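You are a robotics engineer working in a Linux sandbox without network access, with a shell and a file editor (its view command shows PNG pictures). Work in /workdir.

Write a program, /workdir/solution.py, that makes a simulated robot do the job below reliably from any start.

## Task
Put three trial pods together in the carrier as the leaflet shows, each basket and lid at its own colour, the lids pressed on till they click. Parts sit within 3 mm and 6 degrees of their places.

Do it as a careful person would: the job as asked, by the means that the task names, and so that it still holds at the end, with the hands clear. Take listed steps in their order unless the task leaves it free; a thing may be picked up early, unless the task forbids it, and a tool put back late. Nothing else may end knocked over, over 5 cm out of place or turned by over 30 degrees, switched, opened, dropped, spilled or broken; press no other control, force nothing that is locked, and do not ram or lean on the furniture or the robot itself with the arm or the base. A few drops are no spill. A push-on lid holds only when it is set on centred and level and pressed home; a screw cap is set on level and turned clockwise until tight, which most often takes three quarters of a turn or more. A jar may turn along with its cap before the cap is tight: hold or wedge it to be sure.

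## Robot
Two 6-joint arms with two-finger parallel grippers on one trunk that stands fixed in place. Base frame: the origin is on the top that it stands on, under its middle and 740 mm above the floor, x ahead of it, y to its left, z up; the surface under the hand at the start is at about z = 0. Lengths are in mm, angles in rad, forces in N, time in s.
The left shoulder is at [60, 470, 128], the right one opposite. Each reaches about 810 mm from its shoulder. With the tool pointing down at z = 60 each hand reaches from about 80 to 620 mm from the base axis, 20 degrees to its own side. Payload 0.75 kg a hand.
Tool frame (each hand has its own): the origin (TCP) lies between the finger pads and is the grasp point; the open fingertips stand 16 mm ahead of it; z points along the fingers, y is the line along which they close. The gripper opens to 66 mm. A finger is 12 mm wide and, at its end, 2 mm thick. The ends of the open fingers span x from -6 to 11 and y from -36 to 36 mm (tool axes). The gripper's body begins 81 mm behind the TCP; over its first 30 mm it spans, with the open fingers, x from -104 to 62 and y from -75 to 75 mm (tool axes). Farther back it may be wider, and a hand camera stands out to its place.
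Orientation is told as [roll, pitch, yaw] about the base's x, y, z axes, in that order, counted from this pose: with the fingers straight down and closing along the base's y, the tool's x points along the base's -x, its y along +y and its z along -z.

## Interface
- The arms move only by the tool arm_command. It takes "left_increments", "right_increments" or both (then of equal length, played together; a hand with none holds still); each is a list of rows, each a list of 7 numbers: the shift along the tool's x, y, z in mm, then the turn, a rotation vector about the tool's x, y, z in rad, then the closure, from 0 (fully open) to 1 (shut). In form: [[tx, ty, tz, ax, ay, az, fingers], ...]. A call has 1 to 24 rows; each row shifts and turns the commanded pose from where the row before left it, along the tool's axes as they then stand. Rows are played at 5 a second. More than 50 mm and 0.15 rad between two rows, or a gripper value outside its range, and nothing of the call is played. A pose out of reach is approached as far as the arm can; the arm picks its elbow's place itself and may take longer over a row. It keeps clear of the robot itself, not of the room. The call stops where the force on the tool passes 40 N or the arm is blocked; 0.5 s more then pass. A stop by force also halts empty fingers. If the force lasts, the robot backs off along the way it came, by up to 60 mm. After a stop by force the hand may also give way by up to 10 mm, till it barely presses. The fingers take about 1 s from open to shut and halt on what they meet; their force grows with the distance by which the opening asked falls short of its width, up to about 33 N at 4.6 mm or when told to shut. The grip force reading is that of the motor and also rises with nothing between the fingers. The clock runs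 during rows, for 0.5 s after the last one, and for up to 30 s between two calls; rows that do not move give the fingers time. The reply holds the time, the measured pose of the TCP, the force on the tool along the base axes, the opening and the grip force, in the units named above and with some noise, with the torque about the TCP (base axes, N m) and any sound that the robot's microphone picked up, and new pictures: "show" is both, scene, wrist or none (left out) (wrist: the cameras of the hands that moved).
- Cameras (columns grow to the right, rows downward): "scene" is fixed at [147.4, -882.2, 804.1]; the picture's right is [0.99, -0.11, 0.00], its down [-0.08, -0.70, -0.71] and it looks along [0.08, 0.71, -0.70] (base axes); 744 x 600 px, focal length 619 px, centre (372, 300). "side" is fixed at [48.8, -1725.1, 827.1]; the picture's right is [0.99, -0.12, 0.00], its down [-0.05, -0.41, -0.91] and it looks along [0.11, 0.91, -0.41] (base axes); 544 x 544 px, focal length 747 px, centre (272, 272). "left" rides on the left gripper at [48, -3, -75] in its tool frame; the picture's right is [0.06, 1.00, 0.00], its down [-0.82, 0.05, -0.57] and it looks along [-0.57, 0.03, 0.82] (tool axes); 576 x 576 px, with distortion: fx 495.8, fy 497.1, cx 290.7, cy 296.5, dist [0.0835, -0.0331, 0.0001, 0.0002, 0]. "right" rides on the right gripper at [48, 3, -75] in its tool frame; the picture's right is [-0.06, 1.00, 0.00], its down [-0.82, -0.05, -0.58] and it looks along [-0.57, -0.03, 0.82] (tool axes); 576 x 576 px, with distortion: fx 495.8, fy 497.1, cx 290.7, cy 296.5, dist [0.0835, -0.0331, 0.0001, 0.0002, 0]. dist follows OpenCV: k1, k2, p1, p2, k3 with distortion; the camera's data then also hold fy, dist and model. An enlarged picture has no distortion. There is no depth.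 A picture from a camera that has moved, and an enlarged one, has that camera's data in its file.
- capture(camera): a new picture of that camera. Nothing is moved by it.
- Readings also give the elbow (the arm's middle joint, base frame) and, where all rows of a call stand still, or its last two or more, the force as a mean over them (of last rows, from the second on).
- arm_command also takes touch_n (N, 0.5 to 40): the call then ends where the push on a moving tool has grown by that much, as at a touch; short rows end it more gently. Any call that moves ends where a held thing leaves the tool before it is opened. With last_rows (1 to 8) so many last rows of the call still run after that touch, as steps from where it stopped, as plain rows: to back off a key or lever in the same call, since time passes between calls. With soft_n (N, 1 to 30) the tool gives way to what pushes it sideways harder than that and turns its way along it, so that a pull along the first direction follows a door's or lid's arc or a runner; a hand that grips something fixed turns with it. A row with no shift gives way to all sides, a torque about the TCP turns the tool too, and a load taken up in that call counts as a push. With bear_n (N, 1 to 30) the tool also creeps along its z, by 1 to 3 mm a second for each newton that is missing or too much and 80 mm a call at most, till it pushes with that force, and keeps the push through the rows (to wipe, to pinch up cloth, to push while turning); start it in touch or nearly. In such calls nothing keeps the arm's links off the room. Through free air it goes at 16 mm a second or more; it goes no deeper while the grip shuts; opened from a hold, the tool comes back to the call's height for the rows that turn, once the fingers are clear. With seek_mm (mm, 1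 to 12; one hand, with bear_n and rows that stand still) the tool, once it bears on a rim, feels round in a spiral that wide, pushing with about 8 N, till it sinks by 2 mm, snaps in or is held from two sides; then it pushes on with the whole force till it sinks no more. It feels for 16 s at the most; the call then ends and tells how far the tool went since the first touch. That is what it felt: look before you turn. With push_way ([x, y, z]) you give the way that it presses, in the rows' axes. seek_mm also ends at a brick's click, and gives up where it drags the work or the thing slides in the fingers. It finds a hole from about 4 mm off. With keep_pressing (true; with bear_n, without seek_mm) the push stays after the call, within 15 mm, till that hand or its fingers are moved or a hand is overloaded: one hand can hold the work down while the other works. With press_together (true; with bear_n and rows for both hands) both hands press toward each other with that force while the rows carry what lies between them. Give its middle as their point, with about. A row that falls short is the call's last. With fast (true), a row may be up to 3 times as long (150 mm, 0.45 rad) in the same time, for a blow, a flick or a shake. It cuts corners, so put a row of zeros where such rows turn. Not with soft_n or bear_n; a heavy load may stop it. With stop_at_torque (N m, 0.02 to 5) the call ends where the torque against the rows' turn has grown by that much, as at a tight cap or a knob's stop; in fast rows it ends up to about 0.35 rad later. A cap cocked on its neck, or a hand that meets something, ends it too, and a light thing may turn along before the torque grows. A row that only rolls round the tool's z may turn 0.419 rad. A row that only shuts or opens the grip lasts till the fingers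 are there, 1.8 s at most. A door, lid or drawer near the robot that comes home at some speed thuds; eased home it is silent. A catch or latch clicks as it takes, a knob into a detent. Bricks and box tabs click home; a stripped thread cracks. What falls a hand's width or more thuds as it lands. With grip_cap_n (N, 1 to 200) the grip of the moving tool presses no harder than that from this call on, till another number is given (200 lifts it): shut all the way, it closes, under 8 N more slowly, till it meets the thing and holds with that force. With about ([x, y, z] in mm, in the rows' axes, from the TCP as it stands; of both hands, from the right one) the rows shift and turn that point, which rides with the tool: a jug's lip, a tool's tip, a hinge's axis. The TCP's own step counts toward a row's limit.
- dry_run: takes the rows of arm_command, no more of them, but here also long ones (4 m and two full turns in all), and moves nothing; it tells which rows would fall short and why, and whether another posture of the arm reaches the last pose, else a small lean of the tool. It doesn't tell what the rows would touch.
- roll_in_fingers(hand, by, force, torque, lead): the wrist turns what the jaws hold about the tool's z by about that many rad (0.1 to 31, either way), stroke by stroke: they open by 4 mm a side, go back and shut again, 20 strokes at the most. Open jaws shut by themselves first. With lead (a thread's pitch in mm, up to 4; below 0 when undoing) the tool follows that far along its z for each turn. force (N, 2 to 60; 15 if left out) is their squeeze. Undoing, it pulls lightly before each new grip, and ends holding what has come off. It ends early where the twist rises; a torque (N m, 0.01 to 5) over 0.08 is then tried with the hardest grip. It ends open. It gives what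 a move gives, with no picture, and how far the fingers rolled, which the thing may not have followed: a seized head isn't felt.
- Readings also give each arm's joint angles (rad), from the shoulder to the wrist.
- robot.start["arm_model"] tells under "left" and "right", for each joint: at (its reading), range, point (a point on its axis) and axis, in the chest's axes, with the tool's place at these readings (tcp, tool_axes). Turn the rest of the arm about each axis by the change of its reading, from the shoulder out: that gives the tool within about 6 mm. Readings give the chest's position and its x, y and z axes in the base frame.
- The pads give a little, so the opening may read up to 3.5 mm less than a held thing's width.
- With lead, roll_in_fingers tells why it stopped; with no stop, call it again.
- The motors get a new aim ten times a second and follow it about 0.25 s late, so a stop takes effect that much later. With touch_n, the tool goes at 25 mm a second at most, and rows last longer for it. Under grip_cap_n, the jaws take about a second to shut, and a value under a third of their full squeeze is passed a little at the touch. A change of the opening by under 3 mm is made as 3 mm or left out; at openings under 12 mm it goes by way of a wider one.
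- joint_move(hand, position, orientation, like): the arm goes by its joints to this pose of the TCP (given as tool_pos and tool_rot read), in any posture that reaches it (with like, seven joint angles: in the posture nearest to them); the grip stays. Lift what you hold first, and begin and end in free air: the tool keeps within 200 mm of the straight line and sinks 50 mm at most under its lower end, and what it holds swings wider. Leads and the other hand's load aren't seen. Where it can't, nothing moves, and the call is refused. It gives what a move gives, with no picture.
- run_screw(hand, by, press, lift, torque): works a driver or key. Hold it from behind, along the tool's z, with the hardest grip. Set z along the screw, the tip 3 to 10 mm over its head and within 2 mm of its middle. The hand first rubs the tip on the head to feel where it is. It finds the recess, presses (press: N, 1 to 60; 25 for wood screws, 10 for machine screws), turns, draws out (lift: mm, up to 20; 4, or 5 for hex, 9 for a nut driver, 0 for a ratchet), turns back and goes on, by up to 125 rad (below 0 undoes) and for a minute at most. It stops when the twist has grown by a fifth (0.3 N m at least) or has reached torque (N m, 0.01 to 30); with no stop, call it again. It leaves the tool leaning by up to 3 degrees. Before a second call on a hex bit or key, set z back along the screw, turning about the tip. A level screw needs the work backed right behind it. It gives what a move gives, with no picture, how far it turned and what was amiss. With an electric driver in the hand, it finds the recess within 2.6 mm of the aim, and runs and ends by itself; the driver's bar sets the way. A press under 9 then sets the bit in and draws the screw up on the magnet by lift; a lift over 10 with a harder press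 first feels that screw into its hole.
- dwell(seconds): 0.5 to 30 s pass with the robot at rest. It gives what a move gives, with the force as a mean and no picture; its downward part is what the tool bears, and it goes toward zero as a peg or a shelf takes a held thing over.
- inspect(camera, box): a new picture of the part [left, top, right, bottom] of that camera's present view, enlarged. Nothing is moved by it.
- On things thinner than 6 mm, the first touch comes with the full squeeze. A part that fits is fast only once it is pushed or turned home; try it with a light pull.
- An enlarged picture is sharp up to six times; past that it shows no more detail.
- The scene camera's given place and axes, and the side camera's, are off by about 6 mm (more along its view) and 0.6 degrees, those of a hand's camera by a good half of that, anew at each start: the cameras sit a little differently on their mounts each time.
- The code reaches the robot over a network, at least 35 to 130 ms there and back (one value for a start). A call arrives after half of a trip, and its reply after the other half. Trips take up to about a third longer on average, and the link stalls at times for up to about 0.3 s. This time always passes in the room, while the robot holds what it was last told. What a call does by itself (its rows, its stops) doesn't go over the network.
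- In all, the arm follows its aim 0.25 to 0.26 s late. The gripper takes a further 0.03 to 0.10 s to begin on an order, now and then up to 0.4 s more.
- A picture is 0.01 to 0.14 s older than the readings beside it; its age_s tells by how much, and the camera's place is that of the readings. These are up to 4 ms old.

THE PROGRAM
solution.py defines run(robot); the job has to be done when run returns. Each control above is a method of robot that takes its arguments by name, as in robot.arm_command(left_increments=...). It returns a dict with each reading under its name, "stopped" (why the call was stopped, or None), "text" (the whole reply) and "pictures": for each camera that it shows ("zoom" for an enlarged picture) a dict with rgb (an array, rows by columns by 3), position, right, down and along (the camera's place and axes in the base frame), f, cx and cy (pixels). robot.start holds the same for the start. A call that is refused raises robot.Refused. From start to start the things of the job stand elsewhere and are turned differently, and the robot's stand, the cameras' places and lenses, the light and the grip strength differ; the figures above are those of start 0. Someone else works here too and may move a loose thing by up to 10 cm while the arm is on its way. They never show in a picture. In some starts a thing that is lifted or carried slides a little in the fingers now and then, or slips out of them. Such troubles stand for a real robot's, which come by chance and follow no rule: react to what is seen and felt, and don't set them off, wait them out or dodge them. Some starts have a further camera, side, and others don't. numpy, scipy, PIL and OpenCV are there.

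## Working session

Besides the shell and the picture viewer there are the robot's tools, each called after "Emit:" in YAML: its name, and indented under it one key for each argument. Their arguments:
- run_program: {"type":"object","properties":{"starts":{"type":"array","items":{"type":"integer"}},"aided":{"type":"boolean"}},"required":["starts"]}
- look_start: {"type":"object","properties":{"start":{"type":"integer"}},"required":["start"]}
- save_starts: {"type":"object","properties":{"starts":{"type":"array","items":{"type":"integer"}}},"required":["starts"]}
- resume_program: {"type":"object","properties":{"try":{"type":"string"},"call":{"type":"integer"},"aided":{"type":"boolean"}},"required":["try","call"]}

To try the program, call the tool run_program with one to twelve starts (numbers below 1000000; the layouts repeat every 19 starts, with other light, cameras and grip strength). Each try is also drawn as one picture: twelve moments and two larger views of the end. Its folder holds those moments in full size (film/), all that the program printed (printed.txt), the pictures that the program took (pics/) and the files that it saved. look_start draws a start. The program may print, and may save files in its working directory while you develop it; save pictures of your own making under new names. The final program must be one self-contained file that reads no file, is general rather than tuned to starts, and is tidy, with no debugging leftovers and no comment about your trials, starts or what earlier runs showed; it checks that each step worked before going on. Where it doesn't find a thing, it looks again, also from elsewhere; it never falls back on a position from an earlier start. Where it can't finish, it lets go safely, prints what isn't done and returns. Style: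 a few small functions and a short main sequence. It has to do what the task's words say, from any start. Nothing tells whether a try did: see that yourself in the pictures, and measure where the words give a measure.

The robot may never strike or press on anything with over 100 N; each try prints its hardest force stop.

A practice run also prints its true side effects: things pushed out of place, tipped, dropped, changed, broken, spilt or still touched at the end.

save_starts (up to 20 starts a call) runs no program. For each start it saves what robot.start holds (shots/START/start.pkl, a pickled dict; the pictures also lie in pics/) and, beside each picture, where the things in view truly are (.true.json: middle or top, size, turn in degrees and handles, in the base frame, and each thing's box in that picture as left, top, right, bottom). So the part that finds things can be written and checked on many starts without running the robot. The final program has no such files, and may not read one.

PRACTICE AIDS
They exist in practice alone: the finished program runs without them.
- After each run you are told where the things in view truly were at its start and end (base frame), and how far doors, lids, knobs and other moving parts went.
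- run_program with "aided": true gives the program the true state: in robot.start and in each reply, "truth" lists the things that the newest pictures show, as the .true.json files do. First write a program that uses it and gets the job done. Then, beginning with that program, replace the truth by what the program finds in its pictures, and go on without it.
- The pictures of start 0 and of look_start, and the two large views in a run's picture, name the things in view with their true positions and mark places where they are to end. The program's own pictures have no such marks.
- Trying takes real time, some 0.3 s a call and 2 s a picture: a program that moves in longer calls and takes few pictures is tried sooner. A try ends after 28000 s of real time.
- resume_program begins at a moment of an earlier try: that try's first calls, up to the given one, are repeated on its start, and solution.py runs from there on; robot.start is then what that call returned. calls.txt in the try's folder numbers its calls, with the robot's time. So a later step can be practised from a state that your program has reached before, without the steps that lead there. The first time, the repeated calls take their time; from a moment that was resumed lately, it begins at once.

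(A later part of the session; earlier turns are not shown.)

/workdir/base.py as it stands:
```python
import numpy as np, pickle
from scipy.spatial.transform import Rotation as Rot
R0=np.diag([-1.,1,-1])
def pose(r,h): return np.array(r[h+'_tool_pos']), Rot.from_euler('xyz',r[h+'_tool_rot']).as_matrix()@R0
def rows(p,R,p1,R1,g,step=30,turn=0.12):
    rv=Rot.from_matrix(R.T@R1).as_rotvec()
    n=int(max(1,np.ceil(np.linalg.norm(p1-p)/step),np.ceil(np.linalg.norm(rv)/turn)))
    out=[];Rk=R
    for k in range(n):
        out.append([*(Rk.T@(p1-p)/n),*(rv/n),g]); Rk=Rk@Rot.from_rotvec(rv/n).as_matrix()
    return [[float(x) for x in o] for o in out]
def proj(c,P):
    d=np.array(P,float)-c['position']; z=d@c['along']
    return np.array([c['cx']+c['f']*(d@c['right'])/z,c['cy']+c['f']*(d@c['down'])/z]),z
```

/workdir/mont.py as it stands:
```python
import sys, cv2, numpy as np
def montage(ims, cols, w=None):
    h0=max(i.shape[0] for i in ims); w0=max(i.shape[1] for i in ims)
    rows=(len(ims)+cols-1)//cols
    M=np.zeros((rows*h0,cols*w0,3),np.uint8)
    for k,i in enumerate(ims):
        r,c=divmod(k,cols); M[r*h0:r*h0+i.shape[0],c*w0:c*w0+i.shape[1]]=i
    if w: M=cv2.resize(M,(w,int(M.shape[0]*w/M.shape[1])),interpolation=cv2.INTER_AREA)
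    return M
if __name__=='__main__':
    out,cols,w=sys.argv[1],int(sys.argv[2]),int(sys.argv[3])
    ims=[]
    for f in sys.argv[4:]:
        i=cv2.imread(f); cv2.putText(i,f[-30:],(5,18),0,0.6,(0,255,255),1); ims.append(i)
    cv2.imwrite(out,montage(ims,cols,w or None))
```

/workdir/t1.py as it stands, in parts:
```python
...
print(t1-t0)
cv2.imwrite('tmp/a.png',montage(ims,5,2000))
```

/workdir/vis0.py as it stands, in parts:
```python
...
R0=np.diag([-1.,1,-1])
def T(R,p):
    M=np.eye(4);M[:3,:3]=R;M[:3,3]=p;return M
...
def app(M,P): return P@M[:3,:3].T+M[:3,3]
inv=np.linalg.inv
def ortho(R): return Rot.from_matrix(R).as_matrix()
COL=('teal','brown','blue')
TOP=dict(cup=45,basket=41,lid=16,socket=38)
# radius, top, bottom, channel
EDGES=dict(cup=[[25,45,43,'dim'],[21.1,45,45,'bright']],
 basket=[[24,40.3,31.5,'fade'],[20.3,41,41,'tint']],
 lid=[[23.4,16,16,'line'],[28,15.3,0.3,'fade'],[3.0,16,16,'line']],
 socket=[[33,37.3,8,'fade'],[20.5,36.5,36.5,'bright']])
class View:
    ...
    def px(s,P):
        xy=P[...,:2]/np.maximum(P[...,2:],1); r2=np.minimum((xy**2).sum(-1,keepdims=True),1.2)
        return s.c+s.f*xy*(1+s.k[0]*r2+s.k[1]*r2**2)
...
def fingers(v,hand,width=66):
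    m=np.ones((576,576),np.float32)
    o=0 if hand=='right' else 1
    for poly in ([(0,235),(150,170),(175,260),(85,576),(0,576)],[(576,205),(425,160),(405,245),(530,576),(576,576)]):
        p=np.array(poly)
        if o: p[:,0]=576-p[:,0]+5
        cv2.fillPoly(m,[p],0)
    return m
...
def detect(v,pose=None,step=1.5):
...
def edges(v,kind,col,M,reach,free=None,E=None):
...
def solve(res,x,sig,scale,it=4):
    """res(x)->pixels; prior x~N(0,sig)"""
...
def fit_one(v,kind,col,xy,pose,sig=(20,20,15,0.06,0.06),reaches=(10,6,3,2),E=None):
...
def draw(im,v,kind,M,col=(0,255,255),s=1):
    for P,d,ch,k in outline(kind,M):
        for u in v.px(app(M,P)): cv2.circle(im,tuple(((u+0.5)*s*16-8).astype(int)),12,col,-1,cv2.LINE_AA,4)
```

```bash
cd /workdir; cat > ba.py <<'E'
from vis0 import *
import pickle,sys,time,copy
from scipy.optimize import least_squares
from scipy.sparse import lil_matrix
runs=['runs/005_start0','runs/005_start4','runs/004_start1','runs/004_start7','runs/004_start13']
EDGES['socket']=[[32,37.3,8,'fade'],[20,36.5,36.5,'bright']]
pics=[];objs={}
for run in runs:
    D=pickle.load(open(run+'/log.pkl','rb'));tr=D['start']['truth']
    for i,l in enumerate(D['log']):
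        if l['tag'] in('scene','shut'): continue
        h=l['hand'];v=View(l['r']['pictures'][h]);v.free=fingers(v,h)
        got=[]
        for s,kind,c,xy,seen in detect(v):
            if s<0.55: continue
            f=fit_one(v,kind,c,xy,v.pose,reaches=(14,10,6,3,2) if v.pose[2,3]<250 else (10,6,3,2))
            if f is None or f['q']<(0.5 if kind=='socket' else 0.8): continue
            if kind=='socket': key=(run,kind,c);pos=xy
            else:
                near=min(tr,key=lambda t:np.hypot(*(xy-t['centre'][:2])))
                if kind not in near['name'] or (c or '') not in near['name']: continue
                key=(run,kind,c,tuple(near['centre']));pos=np.array(near['centre'][:2])
            objs.setdefault(key,pos); got.append((key,f['M']))
        if got:
            r={k:x for k,x in l['r'].items() if k not in('pictures','truth','text')}
            pics.append(dict(run=run,i=i,hand=h,tag=l['tag'],r=r,got=got,pose=v.pose,model=D['start']['arm_model'],pic=l['r']['pictures'][h]))
pickle.dump((pics,objs),open('tmp/ba_in.pkl','wb'))
print(len(pics),len(objs))
E
time python3 ba.py
cat > ba2.py <<'E'
from vis0 import *
import pickle,sys,time,copy
from scipy.optimize import least_squares
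from scipy.sparse import lil_matrix
pics,objs=pickle.load(open('tmp/ba_in.pkl','rb'))
EDGES['socket']=[[32,37.3,8,'fade'],[20,36.5,36.5,'bright']]
keys=list(objs); gk=[(k,j) for k in EDGES for j in range(len(EDGES[k]))]
g0=np.array([EDGES[k][j][:3] for k,j in gk],float)
gs=np.array([[0.3,0.05,1] if (k,j)==('cup',0) else [1,0.05,1] if (k,j) in(('lid',0),('basket',1)) else [3,10,10] if k=='socket' else [1,1,2] for k,j in gk])
nP,nO=len(pics),len(keys)
x=np.zeros(6*nP+2*nO+g0.size)
def unpack(x):
    G=g0+x[6*nP+2*nO:].reshape(-1,3)
    for n,(k,j) in enumerate(gk):
        if g0[n,1]==g0[n,2]: G[n,2]=G[n,1]
    return x[:6*nP].reshape(-1,6),np.array([objs[k] for k in keys])+x[6*nP:6*nP+2*nO].reshape(-1,2),G
def cam(p,d): return T(Rot.from_rotvec(d[3:]).as_matrix()@p['pose'][:3,:3],p['pose'][:3,3]+d[:3])
sig=np.r_[np.tile([15,15,15,.05,.05,.05],nP),np.concatenate([[0.3,0.3] if k[1]!='socket' else [30,30] for k in keys]),gs.ravel()]
for rnd in range(3):
    d,O,G=unpack(x)
    E={k:[[*G[gk.index((k,j))],EDGES[k][j][3]] for j in range(len(EDGES[k]))] for k in EDGES}
    obs=[]
    for ip,p in enumerate(pics):
        v=View(p['pic']);v.free=fingers(v,p['hand'])
        vv=copy.copy(v); vv.rgb=vv.L=vv.green=vv.cool=vv.light=vv.tint=vv.free=None
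        for key,M in p['got']:
            io=keys.index(key)
            if rnd: M=inv(cam(p,d[ip]))@T(np.eye(3),[*O[io],0])
            e=edges(v,key[1],key[2],M,4 if rnd<2 else 2,E=E)
            dirs=e['P']*[1,1,0];dirs/=np.linalg.norm(dirs,axis=1,keepdims=True)
            gi=np.array([gk.index((key[1],j)) for j in e['k']],int)
            zi=np.where(e['P'][:,2]==G[gi,1],1,2)
            obs.append((ip,io,vv,e,dirs,gi,zi))
    def one(o,d,O,G):
        ip,io,v,e,dirs,gi,zi=o
        P=dirs*G[gi,0][:,None]+[*O[io],0];P[:,2]=G[gi,zi]
        return ((v.px(app(inv(cam(pics[ip],d[ip])),P))-e['hit'])*e['n']).sum(1)
    for it in range(6):
        H=np.diag(1/sig**2);b=x/sig**2;U=unpack(x);R=[]
        for o in obs:
            idx=np.r_[6*o[0]+np.arange(6),6*nP+2*o[1]+np.arange(2),[6*nP+2*nO+3*g+q for g in set(o[5]) for q in range(3)]].astype(int)
            r=one(o,*U);J=[]
            for i in idx:
                y=x.copy();y[i]+=1e-5;J.append((one(o,*unpack(y))-r)/1e-5)
            J=np.array(J).T;w=1/(1+(r/(0.7 if rnd or it>3 else 10))**2)/0.7**2
            H[np.ix_(idx,idx)]+=J.T@(J*w[:,None]);b[idx]+=J.T@(w*r);R.append(r)
        x-=np.linalg.solve(H,b)
    d,O,G=unpack(x)
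    for n,k in enumerate(gk):
        rr=np.concatenate([r[o[5]==n] for r,o in zip(R,obs)])
        if rnd==2: print(k,G[n],len(rr),'mad %.2f'%np.median(abs(rr)),'out %.2f'%(abs(rr)>1).mean())
C=np.sqrt(np.diag(inv(H)))
for k,o in zip(keys,O):
    if k[1]=='socket': print(k,o)
for ip,p in enumerate(pics):
    p['true']=cam(p,d[ip]);p['d']=d[ip];p['sd']=C[6*ip:6*ip+6];p['H']=H[6*ip:6*ip+6,6*ip:6*ip+6];del p['pic']
pickle.dump((pics,dict(zip(keys,O))),open('tmp/ba_out.pkl','wb'))
E
time python3 ba2.py
```

```text
141 55
('cup', 0) [25.17 44.98 44.68] 3096 mad 0.09 out 0.00
('cup', 1) [21.2  45.03 45.03] 3148 mad 0.08 out 0.00
('basket', 0) [23.47 40.44 32.01] 2769 mad 0.20 out 0.02
('basket', 1) [19.96 41.01 41.01] 2836 mad 0.12 out 0.00
('lid', 0) [22.49 16.   16.  ] 1437 mad 0.08 out 0.00
('lid', 1) [27.27 14.68  0.67] 1268 mad 0.15 out 0.02
('lid', 2) [ 2.94 15.99 15.99] 391 mad 0.10 out 0.00
('socket', 0) [31.66 33.64  8.28] 5307 mad 0.19 out 0.02
('socket', 1) [20.28 31.9  31.9 ] 5355 mad 0.28 out 0.10
('runs/005_start0', 'socket', 'teal') [410.99 -10.11]
('runs/005_start0', 'socket', 'blue') [ 410.44 -190.53]
('runs/005_start0', 'socket', 'brown') [ 410.67 -100.53]
('runs/005_start4', 'socket', 'teal') [259.77  39.68]
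('runs/005_start4', 'socket', 'blue') [ 259.82 -140.01]
('runs/005_start4', 'socket', 'brown') [259.86 -50.3 ]
('runs/004_start1', 'socket', 'blue') [ 310.2  -189.76]
('runs/004_start1', 'socket', 'brown') [ 309.9  -100.03]
('runs/004_start1', 'socket', 'teal') [309.58 -10.46]
('runs/004_start7', 'socket', 'blue') [ 309.93 -189.99]
('runs/004_start7', 'socket', 'brown') [ 309.96 -100.48]
('runs/004_start7', 'socket', 'teal') [310.16 -10.55]
('runs/004_start13', 'socket', 'blue') [ 310.22 -140.3 ]
('runs/004_start13', 'socket', 'brown') [310.19 -49.86]
('runs/004_start13', 'socket', 'teal') [310.07  40.06]
real	1m37.986s
user	1m35.854s
sys	0m2.909s

real	0m15.894s
user	0m15.961s
sys	0m0.236s
```

```bash
cd /workdir; python3 - <<'E'
from vis0 import *
import pickle
pics,O=pickle.load(open('tmp/ba_out.pkl','rb'))
for p in pics:
    if p['run'] in('runs/004_start7',):
        h=p['hand'];r=p['r']
        print(p['i'],h[0],p['tag'][:7],len(p['got']),np.array(r[h+'_tool_pos']).round(),p['d'][:3].round(1),np.degrees(p['d'][3:]).round(2),'sd',np.degrees(p['sd'][3:]).round(1))
for run in sorted(set(p['run'] for p in pics)):
    for h in ('left','right'):
        d=np.array([p['d'] for p in pics if p['run']==run and p['hand']==h and len(p['got'])>1])
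        if len(d): print(run,h,len(d),d[:,:3].mean(0),d[:,:3].std(0),np.degrees(d[:,3:].mean(0)),np.degrees(d[:,3:].std(0)))
E
```

```text
0 r survey 2 [ 250. -451.  258.] [-5.3 -2.3 -5.3] [ 0.9  -2.48 -2.39] sd [0.3 0.4 0.2]
1 r survey 2 [ 324. -301.  256.] [-8.3 -2.1 -4. ] [ 2.58 -2.26 -2.42] sd [0.5 0.2 0.2]
2 r survey 4 [ 150. -218.  259.] [-11.2   5.3  -2.6] [ 2.93 -0.51 -2.59] sd [0.1 0.2 0.1]
3 r survey 3 [130. -54. 260.] [-12.8   6.1  -2.2] [ 2.92 -0.15 -2.64] sd [0.2 0.2 0.1]
4 r survey 3 [ 295. -126.  257.] [ 2.5  3.  -0.3] [ 2.68  0.93 -2.45] sd [0.1 0.2 0.1]
5 r car 1 [ 334. -124.  165.] [ 0.4  1.  -2. ] [2.88 0.85 0.09] sd [1.6 1.5 2.9]
6 r car 2 [ 332. -126.  115.] [-3.8  3.4 -1.7] [ 2.65  0.15 -2.43] sd [0.2 0.4 0.1]
7 r car 1 [ 333. -125.   85.] [-10.9   2.1  -2.9] [ 2.57 -2.81  0.2 ] sd [0.3 0.4 2.8]
8 r car 1 [ 342. -127.   81.] [-5.3 -0.4 -2.9] [ 3.77 -0.65  0.13] sd [0.7 0.6 2.8]
9 r car 1 [ 335. -126.   77.] [-10.7   1.2  -3.4] [ 2.93 -2.83  0.19] sd [0.3 0.5 2.8]
10 r car 1 [ 333. -120.   82.] [-9.1  1.9 -2.7] [ 2.57 -1.93  0.1 ] sd [0.5 0.5 2.8]
11 r car 1 [ 334. -126.   76.] [-10.4   1.3  -2.8] [ 2.88 -2.56  0.14] sd [0.3 0.4 2.8]
12 r car 1 [ 334. -135.   76.] [-8.6  0.9 -2.3] [ 2.86 -2.07  0.11] sd [0.3 0.5 2.8]
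13 r car 1 [ 334. -127.   82.] [-9.7  0.8 -2.9] [ 3.09 -2.38  0.14] sd [0.3 0.5 2.8]
15 r car 1 [ 333. -126.   83.] [-10.2   1.3  -2.7] [ 2.78 -2.42  0.19] sd [0.3 0.4 2.8]
16 r car 2 [ 332. -127.  101.] [-6.1  2.3 -2.1] [ 2.81 -0.66 -2.3 ] sd [0.2 0.4 0.1]
17 r car 1 [ 336. -209.  107.] [-1.8  1.7 -2.3] [2.44 0.2  0.1 ] sd [1.  0.9 2.9]
18 r car 1 [ 337. -209.   85.] [-3.9  0.3 -2.5] [ 3.2  -0.27  0.07] sd [0.7 0.6 2.9]
19 r car 1 [ 285. -209.  107.] [-6.9  2.9 -2.5] [ 1.51 -1.32  0.26] sd [0.3 0.2 2.8]
20 r car 1 [ 283. -124.  112.] [-7.5  2.7 -2.3] [ 1.72 -1.    0.28] sd [0.3 0.3 2.8]
21 r rot 1 [ 312. -125.  132.] [-2.6  4.9 -1.9] [ 1.26 -0.18  0.19] sd [0.3 0.2 2.8]
22 r rot 1 [ 314. -124.  132.] [5.3 0.8 1.7] [3.2  3.19 0.01] sd [0.9 0.7 2.8]
23 r rot 1 [ 313. -125.  124.] [-1.7  3.5 -0.7] [1.74 0.55 0.12] sd [0.3 0.3 2.8]
24 r rot 2 [ 314. -127.  131.] [-3.9  4.2 -2.2] [ 2.36 -0.07 -2.52] sd [0.1 0.2 0.1]
25 r rot 2 [ 315. -124.  124.] [-1.8 -5.9 -2.2] [ 4.88  0.61 -2.24] sd [0.2 0.3 0.1]
26 r rot 2 [ 315. -125.  125.] [-5.8  5.4 -1.6] [ 2.65 -0.23 -2.33] sd [0.1 0.2 0.1]
27 r teal fi 1 [ 401. -331.  136.] [-6.8 -4.7 -4. ] [ 2.57 -2.44 -0.16] sd [0.5 0.4 2.8]
28 r teal fi 1 [ 402. -331.   90.] [-7.  -2.6 -4.3] [ 2.03 -2.77 -0.1 ] sd [0.3 0.2 2.8]
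29 r blue fi 2 [ 312. -327.  140.] [-6.8  0.5 -4.2] [ 2.16 -2.29 -2.51] sd [0.3 0.1 0.2]
30 r blue fi 2 [ 315. -325.   91.] [-6.1  1.2 -3.8] [ 2.04 -2.16 -2.53] sd [0.2 0.1 0.2]
31 r teal po 1 [ 170. -169.  142.] [-13.8   2.1  -7.5] [ 2.5 -1.6 -1.3] sd [0.3 0.2 2.4]
32 r teal po 1 [ 172. -164.   67.] [-10.4   2.3  -2.2] [ 3.24 -0.38  0.03] sd [0.2 0.2 2.8]
33 r brown p 2 [148.  48. 138.] [-10.7   4.2  -1.6] [ 3.18  0.09 -2.3 ] sd [0.2 0.1 0.2]
34 r brown p 1 [149.  51.  64.] [-11.1   2.4  -1.5] [3.09 0.21 0.04] sd [0.2 0.2 2.8]
40 l survey 1 [327. 200. 260.] [-1.   3.5 -3.7] [ 1.87 -0.32  0.32] sd [0.5 0.5 2.6]
41 l survey 2 [150. 150. 258.] [ 0.6  0.1 -4.4] [ 1.66 -1.19  1.82] sd [0.3 0.2 0.1]
42 l survey 3 [263.   7. 263.] [ 0.9 -1.8 -4.5] [ 2.12 -0.14  2.53] sd [0.2 0.2 0.1]
43 l empty p 1 [395. 240. 135.] [ 0.1  1.7 -3. ] [1.68 0.19 0.08] sd [0.6 0.4 2.8]
45 l empty p 1 [208. 131. 136.] [ 1.2  3.1 -4.3] [ 1.47 -0.9   0.16] sd [0.5 0.4 2.8]
47 l car 1 [264.  -2. 150.] [ 1.9  4.9 -3.3] [ 0.97 -0.26  0.27] sd [0.4 0.2 2.7]
48 l car 2 [266.  -5. 106.] [-0.7  0.9 -4.7] [ 1.48 -0.93  1.52] sd [0.1 0.1 0.1]
runs/004_start1 left 4 [-3.2  -3.96  3.53] [2.12 5.07 0.24] [ 0.13 -0.01 -2.96] [0.88 0.51 0.18]
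runs/004_start1 right 13 [ 5.21  1.32 -1.05] [4.17 3.08 2.13] [-0.98  1.23 -1.91] [1.19 1.48 0.49]
runs/004_start13 left 4 [-1.9  -2.27  5.64] [0.82 0.46 0.45] [-1.24  1.67  3.9 ] [0.16 0.11 0.37]
runs/004_start13 right 8 [-2.04  3.19  6.85] [5.13 1.42 2.69] [ 2.47  2.82 -2.82] [0.39 0.72 0.74]
runs/004_start7 left 3 [ 0.27 -0.27 -4.53] [0.69 1.1  0.09] [ 1.76 -0.75  1.96] [0.27 0.45 0.42]
runs/004_start7 right 13 [-6.16  1.94 -2.61] [3.92 3.42 1.31] [ 2.67 -0.69 -2.44] [0.84 1.14 0.12]
runs/005_start0 left 2 [1.3  0.43 1.87] [1.17 0.98 0.94] [-0.18  1.59 -0.72] [0.31 0.12 0.25]
runs/005_start0 right 5 [-0.42 -0.86  0.37] [5.06 0.73 1.81] [ 0.77  0.64 -0.75] [0.41 0.74 0.09]
runs/005_start4 left 1 [ 5.68 -0.88  1.43] [0. 0. 0.] [ 0.56 -0.05  2.16] [0. 0. 0.]
runs/005_start4 right 4 [-2.77 -2.39  6.63] [2.14 1.55 0.9 ] [1.42 0.07 2.12] [0.29 0.35 0.07]
```

```bash
cd /workdir; cat > kin.py <<'E'
from vis0 import *
import pickle
def corners(pics):
    bright=np.percentile([cv2.GaussianBlur(p['rgb'].mean(2).astype(np.float32),(0,0),0.7) for p in pics],75,axis=0)
    out=[]
    for side,cols in ((-1,np.s_[0:240]),(1,np.s_[340:576])):
        a=bright[120:330,cols]; 
        lo,hi=np.percentile(a,[15,70]); 
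        n,lab=cv2.connectedComponents((a<lo+0.35*(hi-lo)).astype(np.uint8))
        k=np.bincount(lab[170:,:40].ravel() if side<0 else lab[170:,-40:].ravel()); k[0]=0
        V,U=np.nonzero(lab==k.argmax());U=U+cols.start;V=V+120
        for w in ((-side*1.0,-1.5),(-side*1.0,0.05)):
            sc=U*w[0]+V*w[1]; i=sc>=sc.max()-0.6; out.append((U[i].mean(),V[i].mean()))
    return np.array(out)
TIPS=np.array([[5.2,-33,16],[-5.2,-33,16],[5.2,33,16],[-5.2,33,16.]])
NOM={'left':T(ortho([[0.06,-0.817,-0.574],[0.998,0.049,0.034],[0,-0.575,0.818]]),[48,-3,-75]),'right':T(ortho([[-0.06,-0.817,-0.574],[0.998,-0.049,-0.035],[0,-0.575,0.818]]),[48,3,-75])}
def mount(pics,h):
    uv=corners(pics);v=View(pics[0])
    x,r,C=solve(lambda x:(v.px(app(inv(T(np.eye(3),x)@NOM[h]),TIPS))-uv).ravel(),np.zeros(3),np.full(3,5.),5,it=6)
    return T(np.eye(3),x)@NOM[h],x,r
def fk(m,q):
    M=np.eye(4)
    for a,p,dq in zip(m['axis'],m['point'],np.array(q)-m['at']):
        R=Rot.from_rotvec(np.array(a)*dq).as_matrix(); M=M@T(R,p-R@p)
    return T(np.eye(3),[0,0,128])@M@T(ortho(np.array(m['tool_axes']).T),m['tcp'])
def tool(r,h): return T(Rot.from_euler('xyz',r[h+'_tool_rot']).as_matrix()@R0,r[h+'_tool_pos'])
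if __name__=='__main__':
    pics,O=pickle.load(open('tmp/ba_out.pkl','rb'))
    for run in sorted(set(p['run'] for p in pics)):
        D=pickle.load(open(run+'/log.pkl','rb'))
        for h in ('left','right'):
            Mt,x,r=mount([l['r']['pictures'][h] for l in D['log'] if l['hand']==h and l['tag']=='survey'],h)
            given=np.mean([(inv(tool(l['r'],h))@View(l['r']['pictures'][h]).pose)[:3,3] for l in D['log'] if l['hand']==h][:6],0)
            print(run,h,'mount',x,'res',r.round(1),'given',given-NOM[h][:3,3])
            m=D['start']['arm_model'][h]
            for p in pics:
                if p['run']==run and p['hand']==h: p['mount']=Mt
    pickle.dump((pics,O),open('tmp/ba_out.pkl','wb'))
    J=[0,1,3,4,5,6]
    for run in ('runs/004_start1','runs/004_start7'):
      D=pickle.load(open(run+'/log.pkl','rb'))
      for p in pics:
        if p['run']!=run or p['hand']!='right' or len(p['got'])<2: continue
        h=p['hand'];m=p['model'][h];q=np.array(p['r'][h+'_joint angles'])
        tr=p['true']@inv(p['mount'])
        def res(x):
            qq=q.copy();qq[J]+=x;M=fk(m,qq)
            return np.r_[M[:3,3]-tr[:3,3],300*Rot.from_matrix(M[:3,:3]@tr[:3,:3].T).as_rotvec()]
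        x,r,C=solve(res,np.zeros(6),np.ones(6),1000)
        prev=np.array(D['log'][p['i']-1]['r'][h+'_joint angles'])
        print(p['i'],p['tag'][:6],q[J],'dq',np.degrees(x),'moved',np.sign((q-prev)[J].round(2)).astype(int),'tcp',(tr[:3,3]-p['r'][h+'_tool_pos']).round(1),'fkerr',np.linalg.norm(fk(m,q)[:3,3]-p['r'][h+'_tool_pos']).round(1))
E
python3 kin.py
```

```text
runs/004_start1 left mount [-2.37 -2.11 -3.61] res [ 0.   0.3  0.1  5.4  0.2 -3.8 -0.4 -0.2] given [-0.69 -0.45  0.4 ]
runs/004_start1 right mount [-3.4   0.25  2.25] res [-0.5 -2.   1.3  1.5 -0.3 -2.1 -0.3  3.8] given [-0.59 -0.12 -0.12]
runs/004_start13 left mount [-1.81  1.65 -4.39] res [ 0.1 -0.8  0.2  3.  -0.  -2.7 -0.3  1. ] given [0.9  0.83 0.25]
runs/004_start13 right mount [-2.77  0.81 -2.06] res [-0.3 -2.3  0.8  1.4 -0.3 -1.1 -0.1  2.2] given [ 0.76 -0.26 -0.28]
runs/004_start7 left mount [-2.09 -0.    2.69] res [ 0.5 -2.1  0.   2.1  0.3 -1.3 -0.8  1.6] given [-1.2  -0.47  0.28]
runs/004_start7 right mount [-1.88 -3.05  1.22] res [-0.  -2.9  0.3  0.1 -0.2  0.2 -0.   2.5] given [-0.89  0.18 -0.4 ]
runs/005_start0 left mount [-1.12 -5.37 -0.63] res [ 0.1 -1.6  0.4  3.3  0.2 -2.  -0.7  1.1] given [ 0.53 -1.    0.49]
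runs/005_start0 right mount [-1.97 -1.29 -0.72] res [-0.5 -2.1  1.   0.9  0.  -1.2 -0.5  3.1] given [-0.04 -0.79 -0.38]
runs/005_start4 left mount [-5.94  0.08  0.85] res [-0.3  0.4  0.5  4.5  0.6 -4.1 -0.9 -0.4] given [1.13 1.27 0.68]
runs/005_start4 right mount [ 1.8  -0.01 -5.67] res [-0.3 -1.9  0.7  1.7 -0.4 -1.5  0.   2. ] given [ 1.06 -0.23  0.03]
2 survey [ 1.22 -0.31  1.78  0.    1.66  1.22] dq [-0.32  0.05 -0.36 -0.39  1.09  2.08] moved [ 1 -1  1 -1  0  1] tcp [ 1.3 -3.4  2. ] fkerr 0.6
3 survey [ 1.41  0.24  1.14 -0.01  1.76  1.41] dq [ 1.84 -0.39  1.36 -2.15 -0.24  3.8 ] moved [ 1  1 -1  0  1  1] tcp [-6.1 -2.6 -3.9] fkerr 0.6
4 survey [ 1.07  0.46  0.8  -0.    1.88  1.07] dq [-0.65  2.3  -3.95  0.28  3.47  2.02] moved [-1  1 -1  0  1 -1] tcp [ 3.7 -1.5  1.1] fkerr 0.7
5 car [ 1.    0.48  1.09 -0.    1.56  1.  ] dq [-0.39  3.65 -6.21  0.27  5.78  1.98] moved [-1  1  1  0 -1 -1] tcp [3.5 1.4 0.7] fkerr 0.3
6 car [ 0.99  0.5   1.23 -0.    1.41  1.  ] dq [-0.33  2.02 -3.47  0.51  4.06  1.61] moved [ 0  1  1  0 -1  0] tcp [ 1.2 -0.6  0.6] fkerr 0.3
15 car [0.99 0.52 1.31 0.   1.31 1.  ] dq [-2.4  -0.52  1.13  4.9  -0.46 -3.2 ] moved [-1  0 -1  0  0 -1] tcp [ 1.7 -4.7 -0.5] fkerr 0.1
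16 car [1.   0.52 1.25 0.   1.39 1.  ] dq [-0.95  1.64 -2.92  1.42  3.67  0.65] moved [ 0  0 -1  0  1  0] tcp [ 1.7 -1.9  1. ] fkerr 0.8
18 car [0.89 0.3  1.65 0.   1.18 0.89] dq [-0.91  2.31 -3.48  1.43  4.68  0.32] moved [ 0  1  1  0 -1  0] tcp [ 2.  -0.7  0.2] fkerr 0.3
21 rot [1.03 0.45 1.26 0.   1.43 0.54] dq [-0.1   0.26 -0.8  -0.2   1.79  1.59] moved [-1  1 -1  0  1 -1] tcp [ 0.1 -4.   1.2] fkerr 1.1
24 rot [ 1.06  0.55  1.1  -0.07  1.62  1.06] dq [-0.69  1.83 -3.49  0.74  3.77  1.22] moved [ 1  1 -1 -1  1  1] tcp [ 2.8 -1.2  2.2] fkerr 0.7
26 rot [ 1.09  0.42  1.34 -0.13  1.33  1.11] dq [-0.26  0.79 -1.6   0.34  2.14  1.34] moved [ 1 -1  1 -1 -1  1] tcp [ 0.8 -1.3  1.3] fkerr 0.2
29 brown  [ 0.54 -0.19  2.08  0.01  1.25  0.54] dq [ 0.18  0.04 -0.   -0.64  0.91  2.3 ] moved [ 1 -1  1  0  1  1] tcp [-2.2 -2.4  0.1] fkerr 0.4
30 brown  [ 0.55 -0.13  2.2   0.01  1.06  0.54] dq [ 0.35  0.19 -0.15 -0.71  1.02  2.38] moved [ 0  1  1  0 -1  0] tcp [-1.9 -1.9  0. ] fkerr 0.4
0 survey [ 0.09 -0.55  1.98  0.01  1.71  0.09] dq [-0.66 -2.33  1.88  0.75 -2.05  1.88] moved [-1 -1  1  0  1 -1] tcp [-2.9  0.3 -1.4] fkerr 0.6
1 survey [ 0.56 -0.15  1.64  0.01  1.65  0.57] dq [ 0.47 -2.9   3.19  0.97 -3.66  2.94] moved [ 1  1 -1  0 -1  1] tcp [-6.5  2.8 -0.4] fkerr 0.5
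2 survey [ 1.23 -0.3   1.78 -0.01  1.66  1.23] dq [ 2.76 -0.78  0.88  0.31 -3.07  5.47] moved [ 1 -1  1 -1  1  1] tcp [-11.6  10.4  -0.4] fkerr 0.3
3 survey [ 1.41  0.23  1.16 -0.01  1.75  1.41] dq [ 1.88 -0.46  0.76  0.15 -3.34  4.66] moved [ 1  1 -1  0  1  1] tcp [-13.3  10.7  -0.4] fkerr 0.3
4 survey [ 0.97  0.21  1.2  -0.01  1.74  0.98] dq [-0.52  0.1  -0.1   2.34 -1.7   2.38] moved [-1 -1  1  0 -1 -1] tcp [0.1 7.9 0.4] fkerr 0.4
6 car [ 0.9   0.31  1.53 -0.    1.29  0.91] dq [ 0.42 -0.71  1.23  1.8  -2.59  2.26] moved [ 0  1  1  0 -1  0] tcp [-5.   7.9 -0.2] fkerr 0.5
16 car [ 0.9   0.34  1.53 -0.    1.29  0.9 ] dq [ 0.65 -1.26  2.09  1.35 -3.47  2.58] moved [ 0 -1 -1  0  1  0] tcp [-6.1  7.6 -0.3] fkerr 0.5
24 rot [ 0.97  0.34  1.44 -0.08  1.49  0.99] dq [ 0.53 -0.36  0.67  1.65 -2.2   2.88] moved [ 1  1 -1 -1  1  1] tcp [-5.3  8.7 -1.5] fkerr 0.6
25 rot [0.88 0.35 1.46 0.12 1.45 0.87] dq [-1.12 -2.37  3.87  3.91 -5.02 -0.51] moved [-1  0  1  1 -1 -1] tcp [-3.4  2.8 -0.9] fkerr 0.7
26 rot [ 0.99  0.23  1.62 -0.13  1.23  1.03] dq [ 0.98 -0.56  0.8   0.98 -2.39  3.39] moved [ 1 -1  1 -1 -1  1] tcp [-6.7  9.4 -0.1] fkerr 0.5
29 blue f [ 0.51 -0.18  2.07  0.01  1.25  0.51] dq [ 0.79 -2.37  2.62  0.85 -3.34  2.97] moved [ 1 -1  1  0  1  1] tcp [-4.7  4.4 -0.6] fkerr 0.8
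30 blue f [ 0.52 -0.11  2.18  0.01  1.06  0.52] dq [ 0.79 -1.99  2.37  0.82 -3.36  2.98] moved [ 0  1  1  0 -1  0] tcp [-4.5  4.8 -0.3] fkerr 0.4
33 brown  [ 1.41  0.64  0.92 -0.01  1.58  1.41] dq [ 1.2  -0.88  1.64  0.45 -3.89  3.59] moved [ 1  1 -1  0  1  1] tcp [-12.1   9.5  -0.1] fkerr 0.7
```

```bash
cd /workdir; python3 - <<'E'
import re
s=open('vis0.py').read()
s=re.sub(r"EDGES=dict.*?\nclass","""EDGES=dict(cup=[[25.15,45,44.5,'dim'],[21.2,45,45,'bright']],
 basket=[[23.5,40.4,32,'fade'],[20,41,41,'tint']],
 lid=[[22.5,16,16,'line'],[27.3,14.7,0.7,'fade'],[2.95,16,16,'line']],
 socket=[[31.7,33.6,8.3,'fade'],[20.3,31.9,31.9,'bright']])
class""",s,flags=re.S).replace("socket=38","socket=34")
open('vis0.py','w').write(s)
from vis0 import *
import pickle
from mont import montage
pics,O=pickle.load(open('tmp/ba_out.pkl','rb'))
ims=[]
for run,i in (('runs/004_start7',7),('runs/004_start7',20),('runs/004_start13',7),('runs/004_start1',20),('runs/004_start7',32),('runs/004_start7',30)):
    D=pickle.load(open(run+'/log.pkl','rb'));l=D['log'][i]
    p=[p for p in pics if p['run']==run and p['i']==i][0]
    v=View(l['r']['pictures']['right']);v.free=fingers(v,'right')
    im=((v.rgb[:,:,::-1]/255)**0.7*255).astype(np.uint8)
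    im=cv2.resize(im,None,fx=2,fy=2,interpolation=cv2.INTER_CUBIC)
    for key,M in p['got']:
        M=inv(p['true'])@T(np.eye(3),[*O[key],0])
        draw(im,v,key[1],M,s=2)
        e=edges(v,key[1],key[2],M,3)
        for u in e['hit']: cv2.circle(im,tuple(((u+0.5)*32-8).astype(int)),14,(0,0,255),-1,cv2.LINE_AA,4)
    ims.append(im[:620,100:1100])
cv2.imwrite('tmp/a.png',montage(ims,2))
E
```

```text
Traceback (most recent call last):
  File "<stdin>", line 16, in <module>
IndexError: list index out of range
```

View /workdir/tmp/a.png

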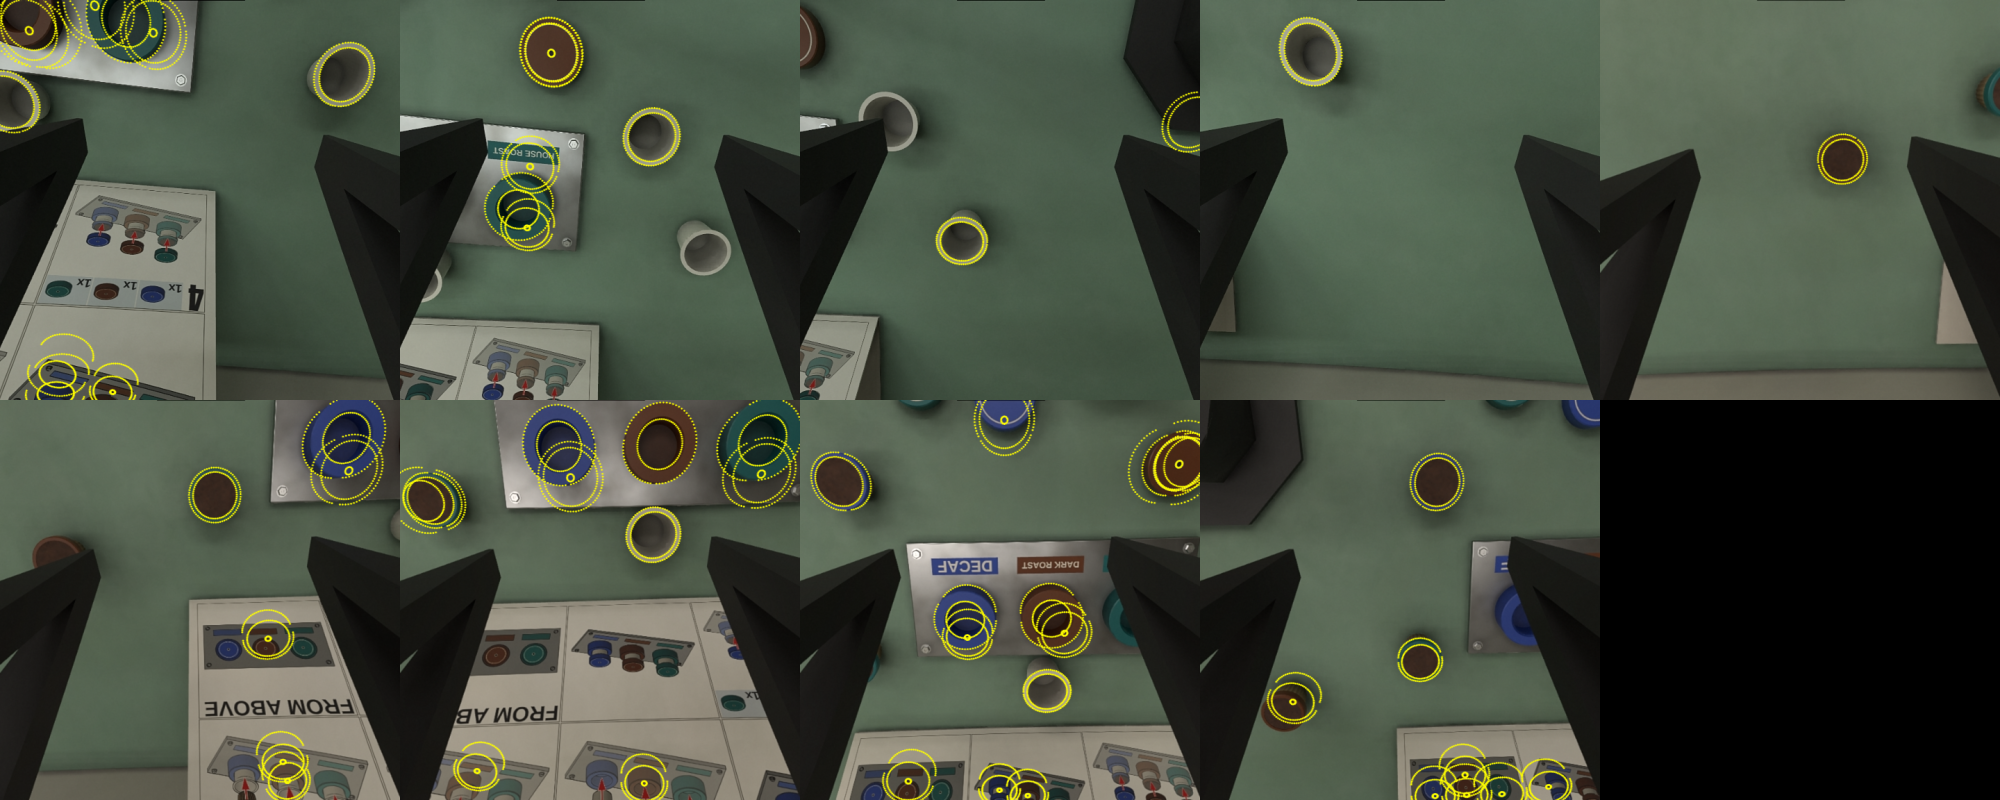

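```bash
cd /workdir; python3 - <<'E'
from vis0 import *
import pickle
from mont import montage
pics,O=pickle.load(open('tmp/ba_out.pkl','rb'))
ims=[]
for run,i in (('runs/004_start7',7),('runs/004_start7',20),('runs/004_start1',15),('runs/004_start1',18)):
    D=pickle.load(open(run+'/log.pkl','rb'));l=D['log'][i]
    p=[p for p in pics if p['run']==run and p['i']==i][0]
    v=View(l['r']['pictures']['right']);v.free=fingers(v,'right')
    im=((v.rgb[:,:,::-1]/255)**0.7*255).astype(np.uint8)
    im=cv2.resize(im,None,fx=2,fy=2,interpolation=cv2.INTER_CUBIC)
    for key,M in p['got']:
        M=inv(p['true'])@T(np.eye(3),[*O[key],0])
        draw(im,v,key[1],M,s=2)
        e=edges(v,key[1],key[2],M,3)
        for u in e['hit']: cv2.circle(im,tuple(((u+0.5)*32-8).astype(int)),14,(0,0,255),-1,cv2.LINE_AA,4)
    ims.append(im[:560,100:1100])
cv2.imwrite('tmp/a.png',montage(ims,2))
E
```

```text
(no output)
```

View /workdir/tmp/a.png

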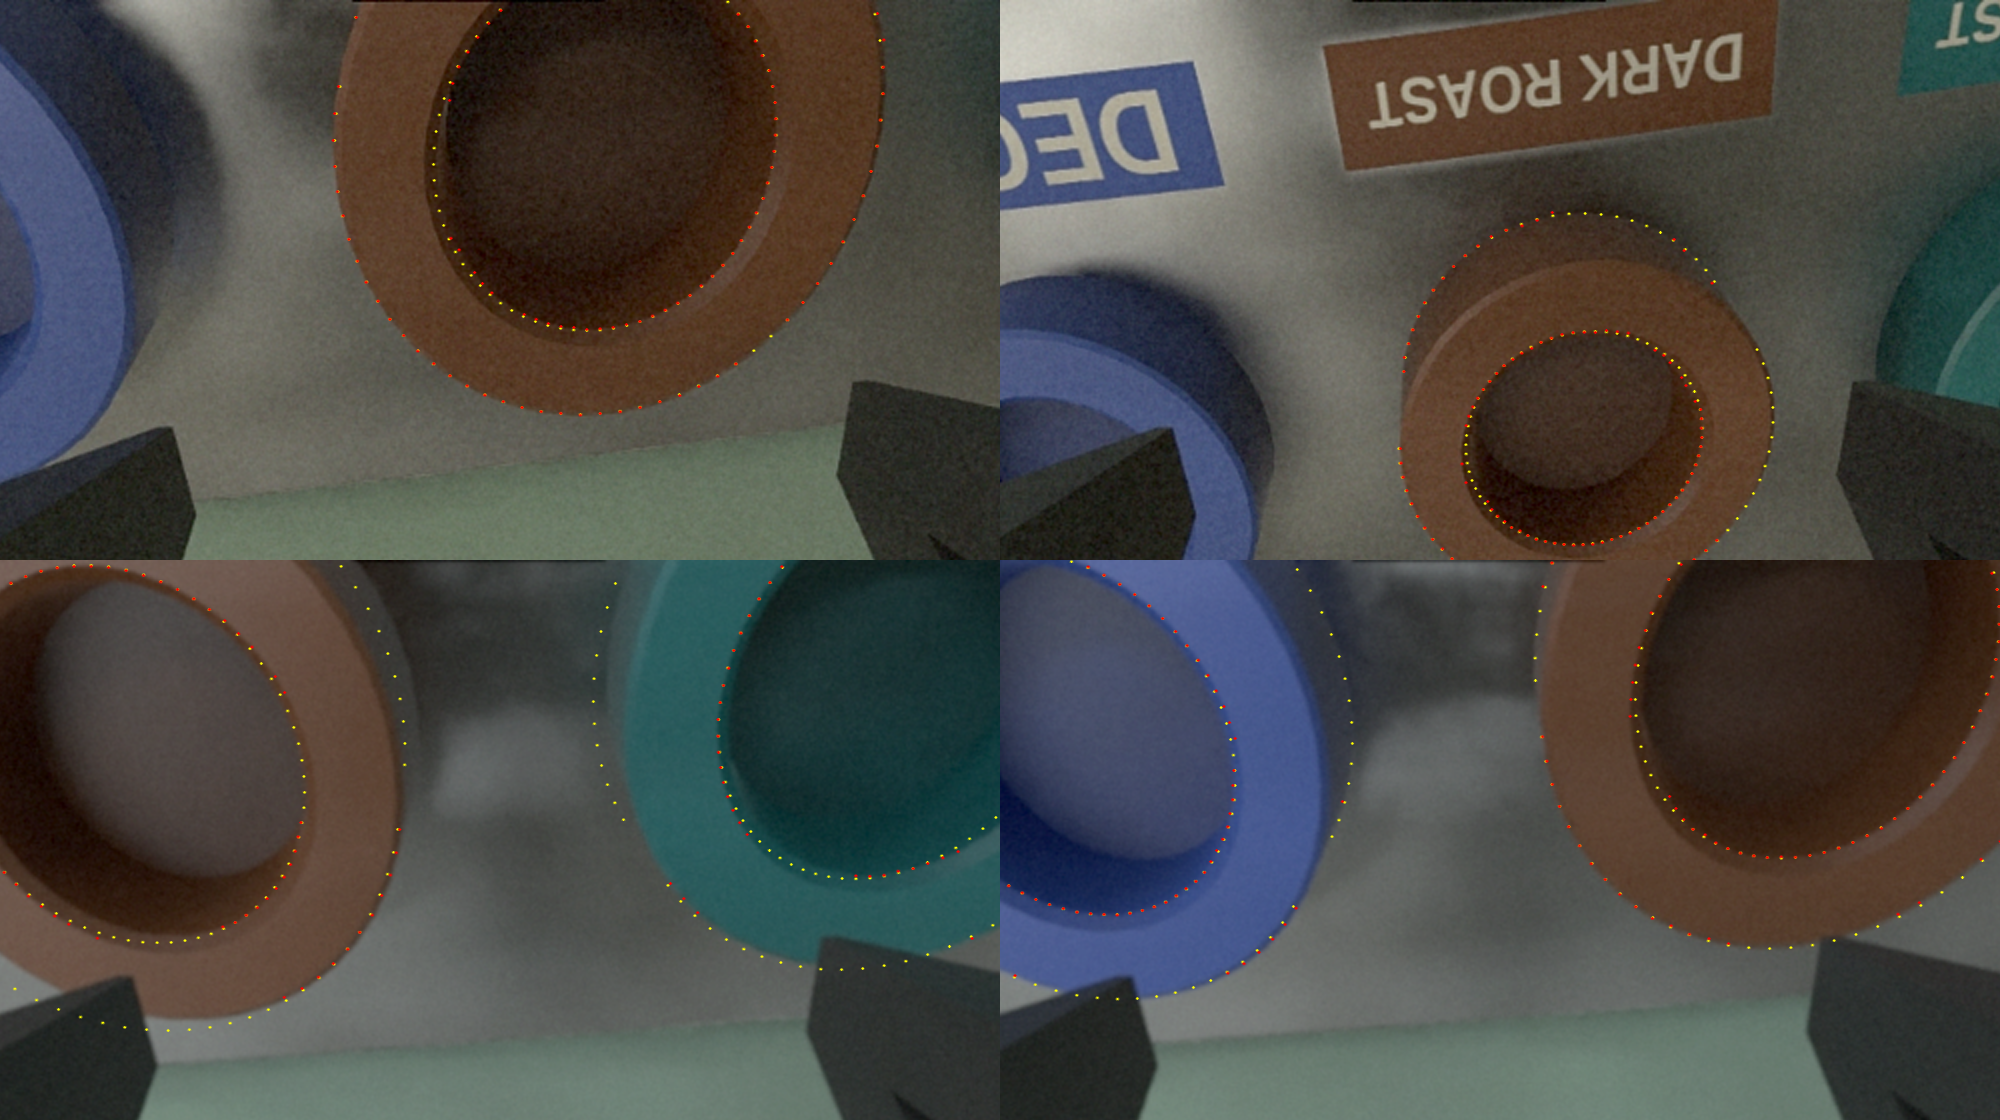

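```bash
cd /workdir; cat base.py > solution.py; cat >> solution.py <<'E'
def run(robot):
    r=robot.start; log=[]
    cmd={h:pose(r,h) for h in ('left','right')}
    def go(h,p,e=(0,0,0),g=0,show=True,tag=''):
        p=np.array(p,float);R=Rot.from_euler('xyz',e).as_matrix()@R0
        rs=rows(*cmd[h],p,R,g,step=30)+[[0,0,0,0,0,0,g]]*2
        while rs:
            r=robot.arm_command(**{h+'_increments':rs[:24]},show='wrist' if show and len(rs)<=24 else 'none'); rs=rs[24:]
        cmd[h]=(p,R)
        if show: log.append(dict(hand=h,cmd=(p,R),r=r,tag=tag))
    go('left',(290,450,250),show=False)
    L=np.array([t['centre'] for t in r['truth'] if 'lid' in t['name']])
    c=[t['centre'] for t in r['truth'] if 'blue pod' in t['name']][0]
    for x,y in [(330,-400),(330,-270),(200,-200)]: go('right',(x,y,230),(0,0.3,0),tag='survey')
    z=150
    for d,e in [((0,0,20),0),((0,0,0),0),((8,0,0),0),((0,0,0),0),((-8,0,0),0),((0,0,0),0),((0,8,0),0),((0,0,0),0),((0,-8,0),0),((0,0,0),0),((0,0,-30),0),((0,0,0),0),
                ((0,0,0),(0.04,0,0)),((0,0,0),0),((0,0,0),(-0.04,0,0)),((0,0,0),0),((0,0,0),(0,0.04,0)),((0,0,0),0),((0,0,0),(0,-0.04,0)),((0,0,0),0),((0,0,0),(0,0,0.1)),((0,0,0),0),((0,0,0),(0,0,-0.1)),((0,0,0),0),
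                ((0,50,0),0),((0,0,0),0),((0,0,-40),0),((0,0,-70),0),((0,0,-100),0),((0,0,-115),0),((0,0,0),0)]:
        go('right',(c[0]+d[0],c[1]+d[1],z+d[2]),e or (0,0,0),tag='lid')
    pickle.dump(dict(start=robot.start,log=log),open('log.pkl','wb'))
E
```

```text
(no output)
```

Emit:
run_program:
  starts: [11,5]
  aided: true

```text
start 11: the program ran to its end; ended at 48 s after 35 calls; force stops 0; side effects: none; picture: runs/006_start11/film.png
truly, at the start (base frame, mm): empty pod cup middle [402.0, 316.0, 22.0], turned -119.0 degrees; teal filter basket middle [521.0, -269.0, 21.0], turned -70.0 degrees; empty pod cup middle [506.0, 126.0, 22.0], turned -68.0 degrees; brown filter basket middle [449.0, -336.0, 21.0], turned 91.0 degrees; empty pod cup middle [512.0, -122.0, 22.0], turned -59.0 degrees; blue filter basket middle [343.0, -472.0, 21.0], turned 122.0 degrees; teal pod lid middle [197.0, -257.0, 8.0], turned 106.0 degrees; brown pod lid middle [219.0, -68.0, 8.0], turned 113.0 degrees; blue pod lid middle [217.0, -171.0, 8.0], turned -94.0 degrees; pod leaflet middle [671.0, -80.0, 133.0], turned -92.0 degrees
truly, at the end (base frame, mm): empty pod cup middle [402.0, 316.0, 22.0], turned -119.0 degrees; teal filter basket middle [521.0, -269.0, 21.0], turned -70.0 degrees; empty pod cup middle [506.0, 126.0, 22.0], turned -68.0 degrees; brown filter basket middle [449.0, -336.0, 21.0], turned 91.0 degrees; empty pod cup middle [512.0, -122.0, 22.0], turned -59.0 degrees; blue filter basket middle [343.0, -472.0, 21.0], turned 122.0 degrees; teal pod lid middle [197.0, -257.0, 8.0], turned 106.0 degrees; brown pod lid middle [219.0, -68.0, 8.0], turned 113.0 degrees; blue pod lid middle [217.0, -171.0, 8.0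], turned -94.0 degrees

start 5: the program ran to its end; ended at 48 s after 35 calls; force stops 0; side effects: none; picture: runs/006_start5/film.png
truly, at the start (base frame, mm): empty pod cup middle [388.0, 100.0, 22.0], turned 142.0 degrees; teal filter basket middle [465.0, -315.0, 21.0], turned 116.0 degrees; empty pod cup middle [182.0, -89.0, 22.0], turned -80.0 degrees; brown filter basket middle [459.0, -430.0, 21.0], turned -17.0 degrees; empty pod cup middle [304.0, 196.0, 22.0], turned 77.0 degrees; blue filter basket middle [378.0, -356.0, 21.0], turned 35.0 degrees; teal pod lid middle [263.0, -176.0, 8.0], turned -5.0 degrees; brown pod lid middle [290.0, 31.0, 8.0], turned 29.0 degrees; blue pod lid middle [294.0, -58.0, 8.0], turned -20.0 degrees; pod leaflet middle [666.0, -33.0, 133.0], turned -87.0 degrees
truly, at the end (base frame, mm): empty pod cup middle [388.0, 100.0, 22.0], turned 142.0 degrees; teal filter basket middle [465.0, -315.0, 21.0], turned 116.0 degrees; empty pod cup middle [182.0, -89.0, 22.0], turned -80.0 degrees; brown filter basket middle [459.0, -430.0, 21.0], turned -17.0 degrees; empty pod cup middle [304.0, 196.0, 22.0], turned 77.0 degrees; blue filter basket middle [378.0, -356.0, 21.0], turned 35.0 degrees; teal pod lid middle [263.0, -176.0, 8.0], turned -5.0 degrees; brown pod lid middle [290.0, 31.0, 8.0], turned 29.0 degrees; blue pod lid middle [294.0, -58.0, 8.0], turned -20.0 degrees; pod leaflet middle [666.0, -33.0, 133.0], turned -87.0 degrees
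```

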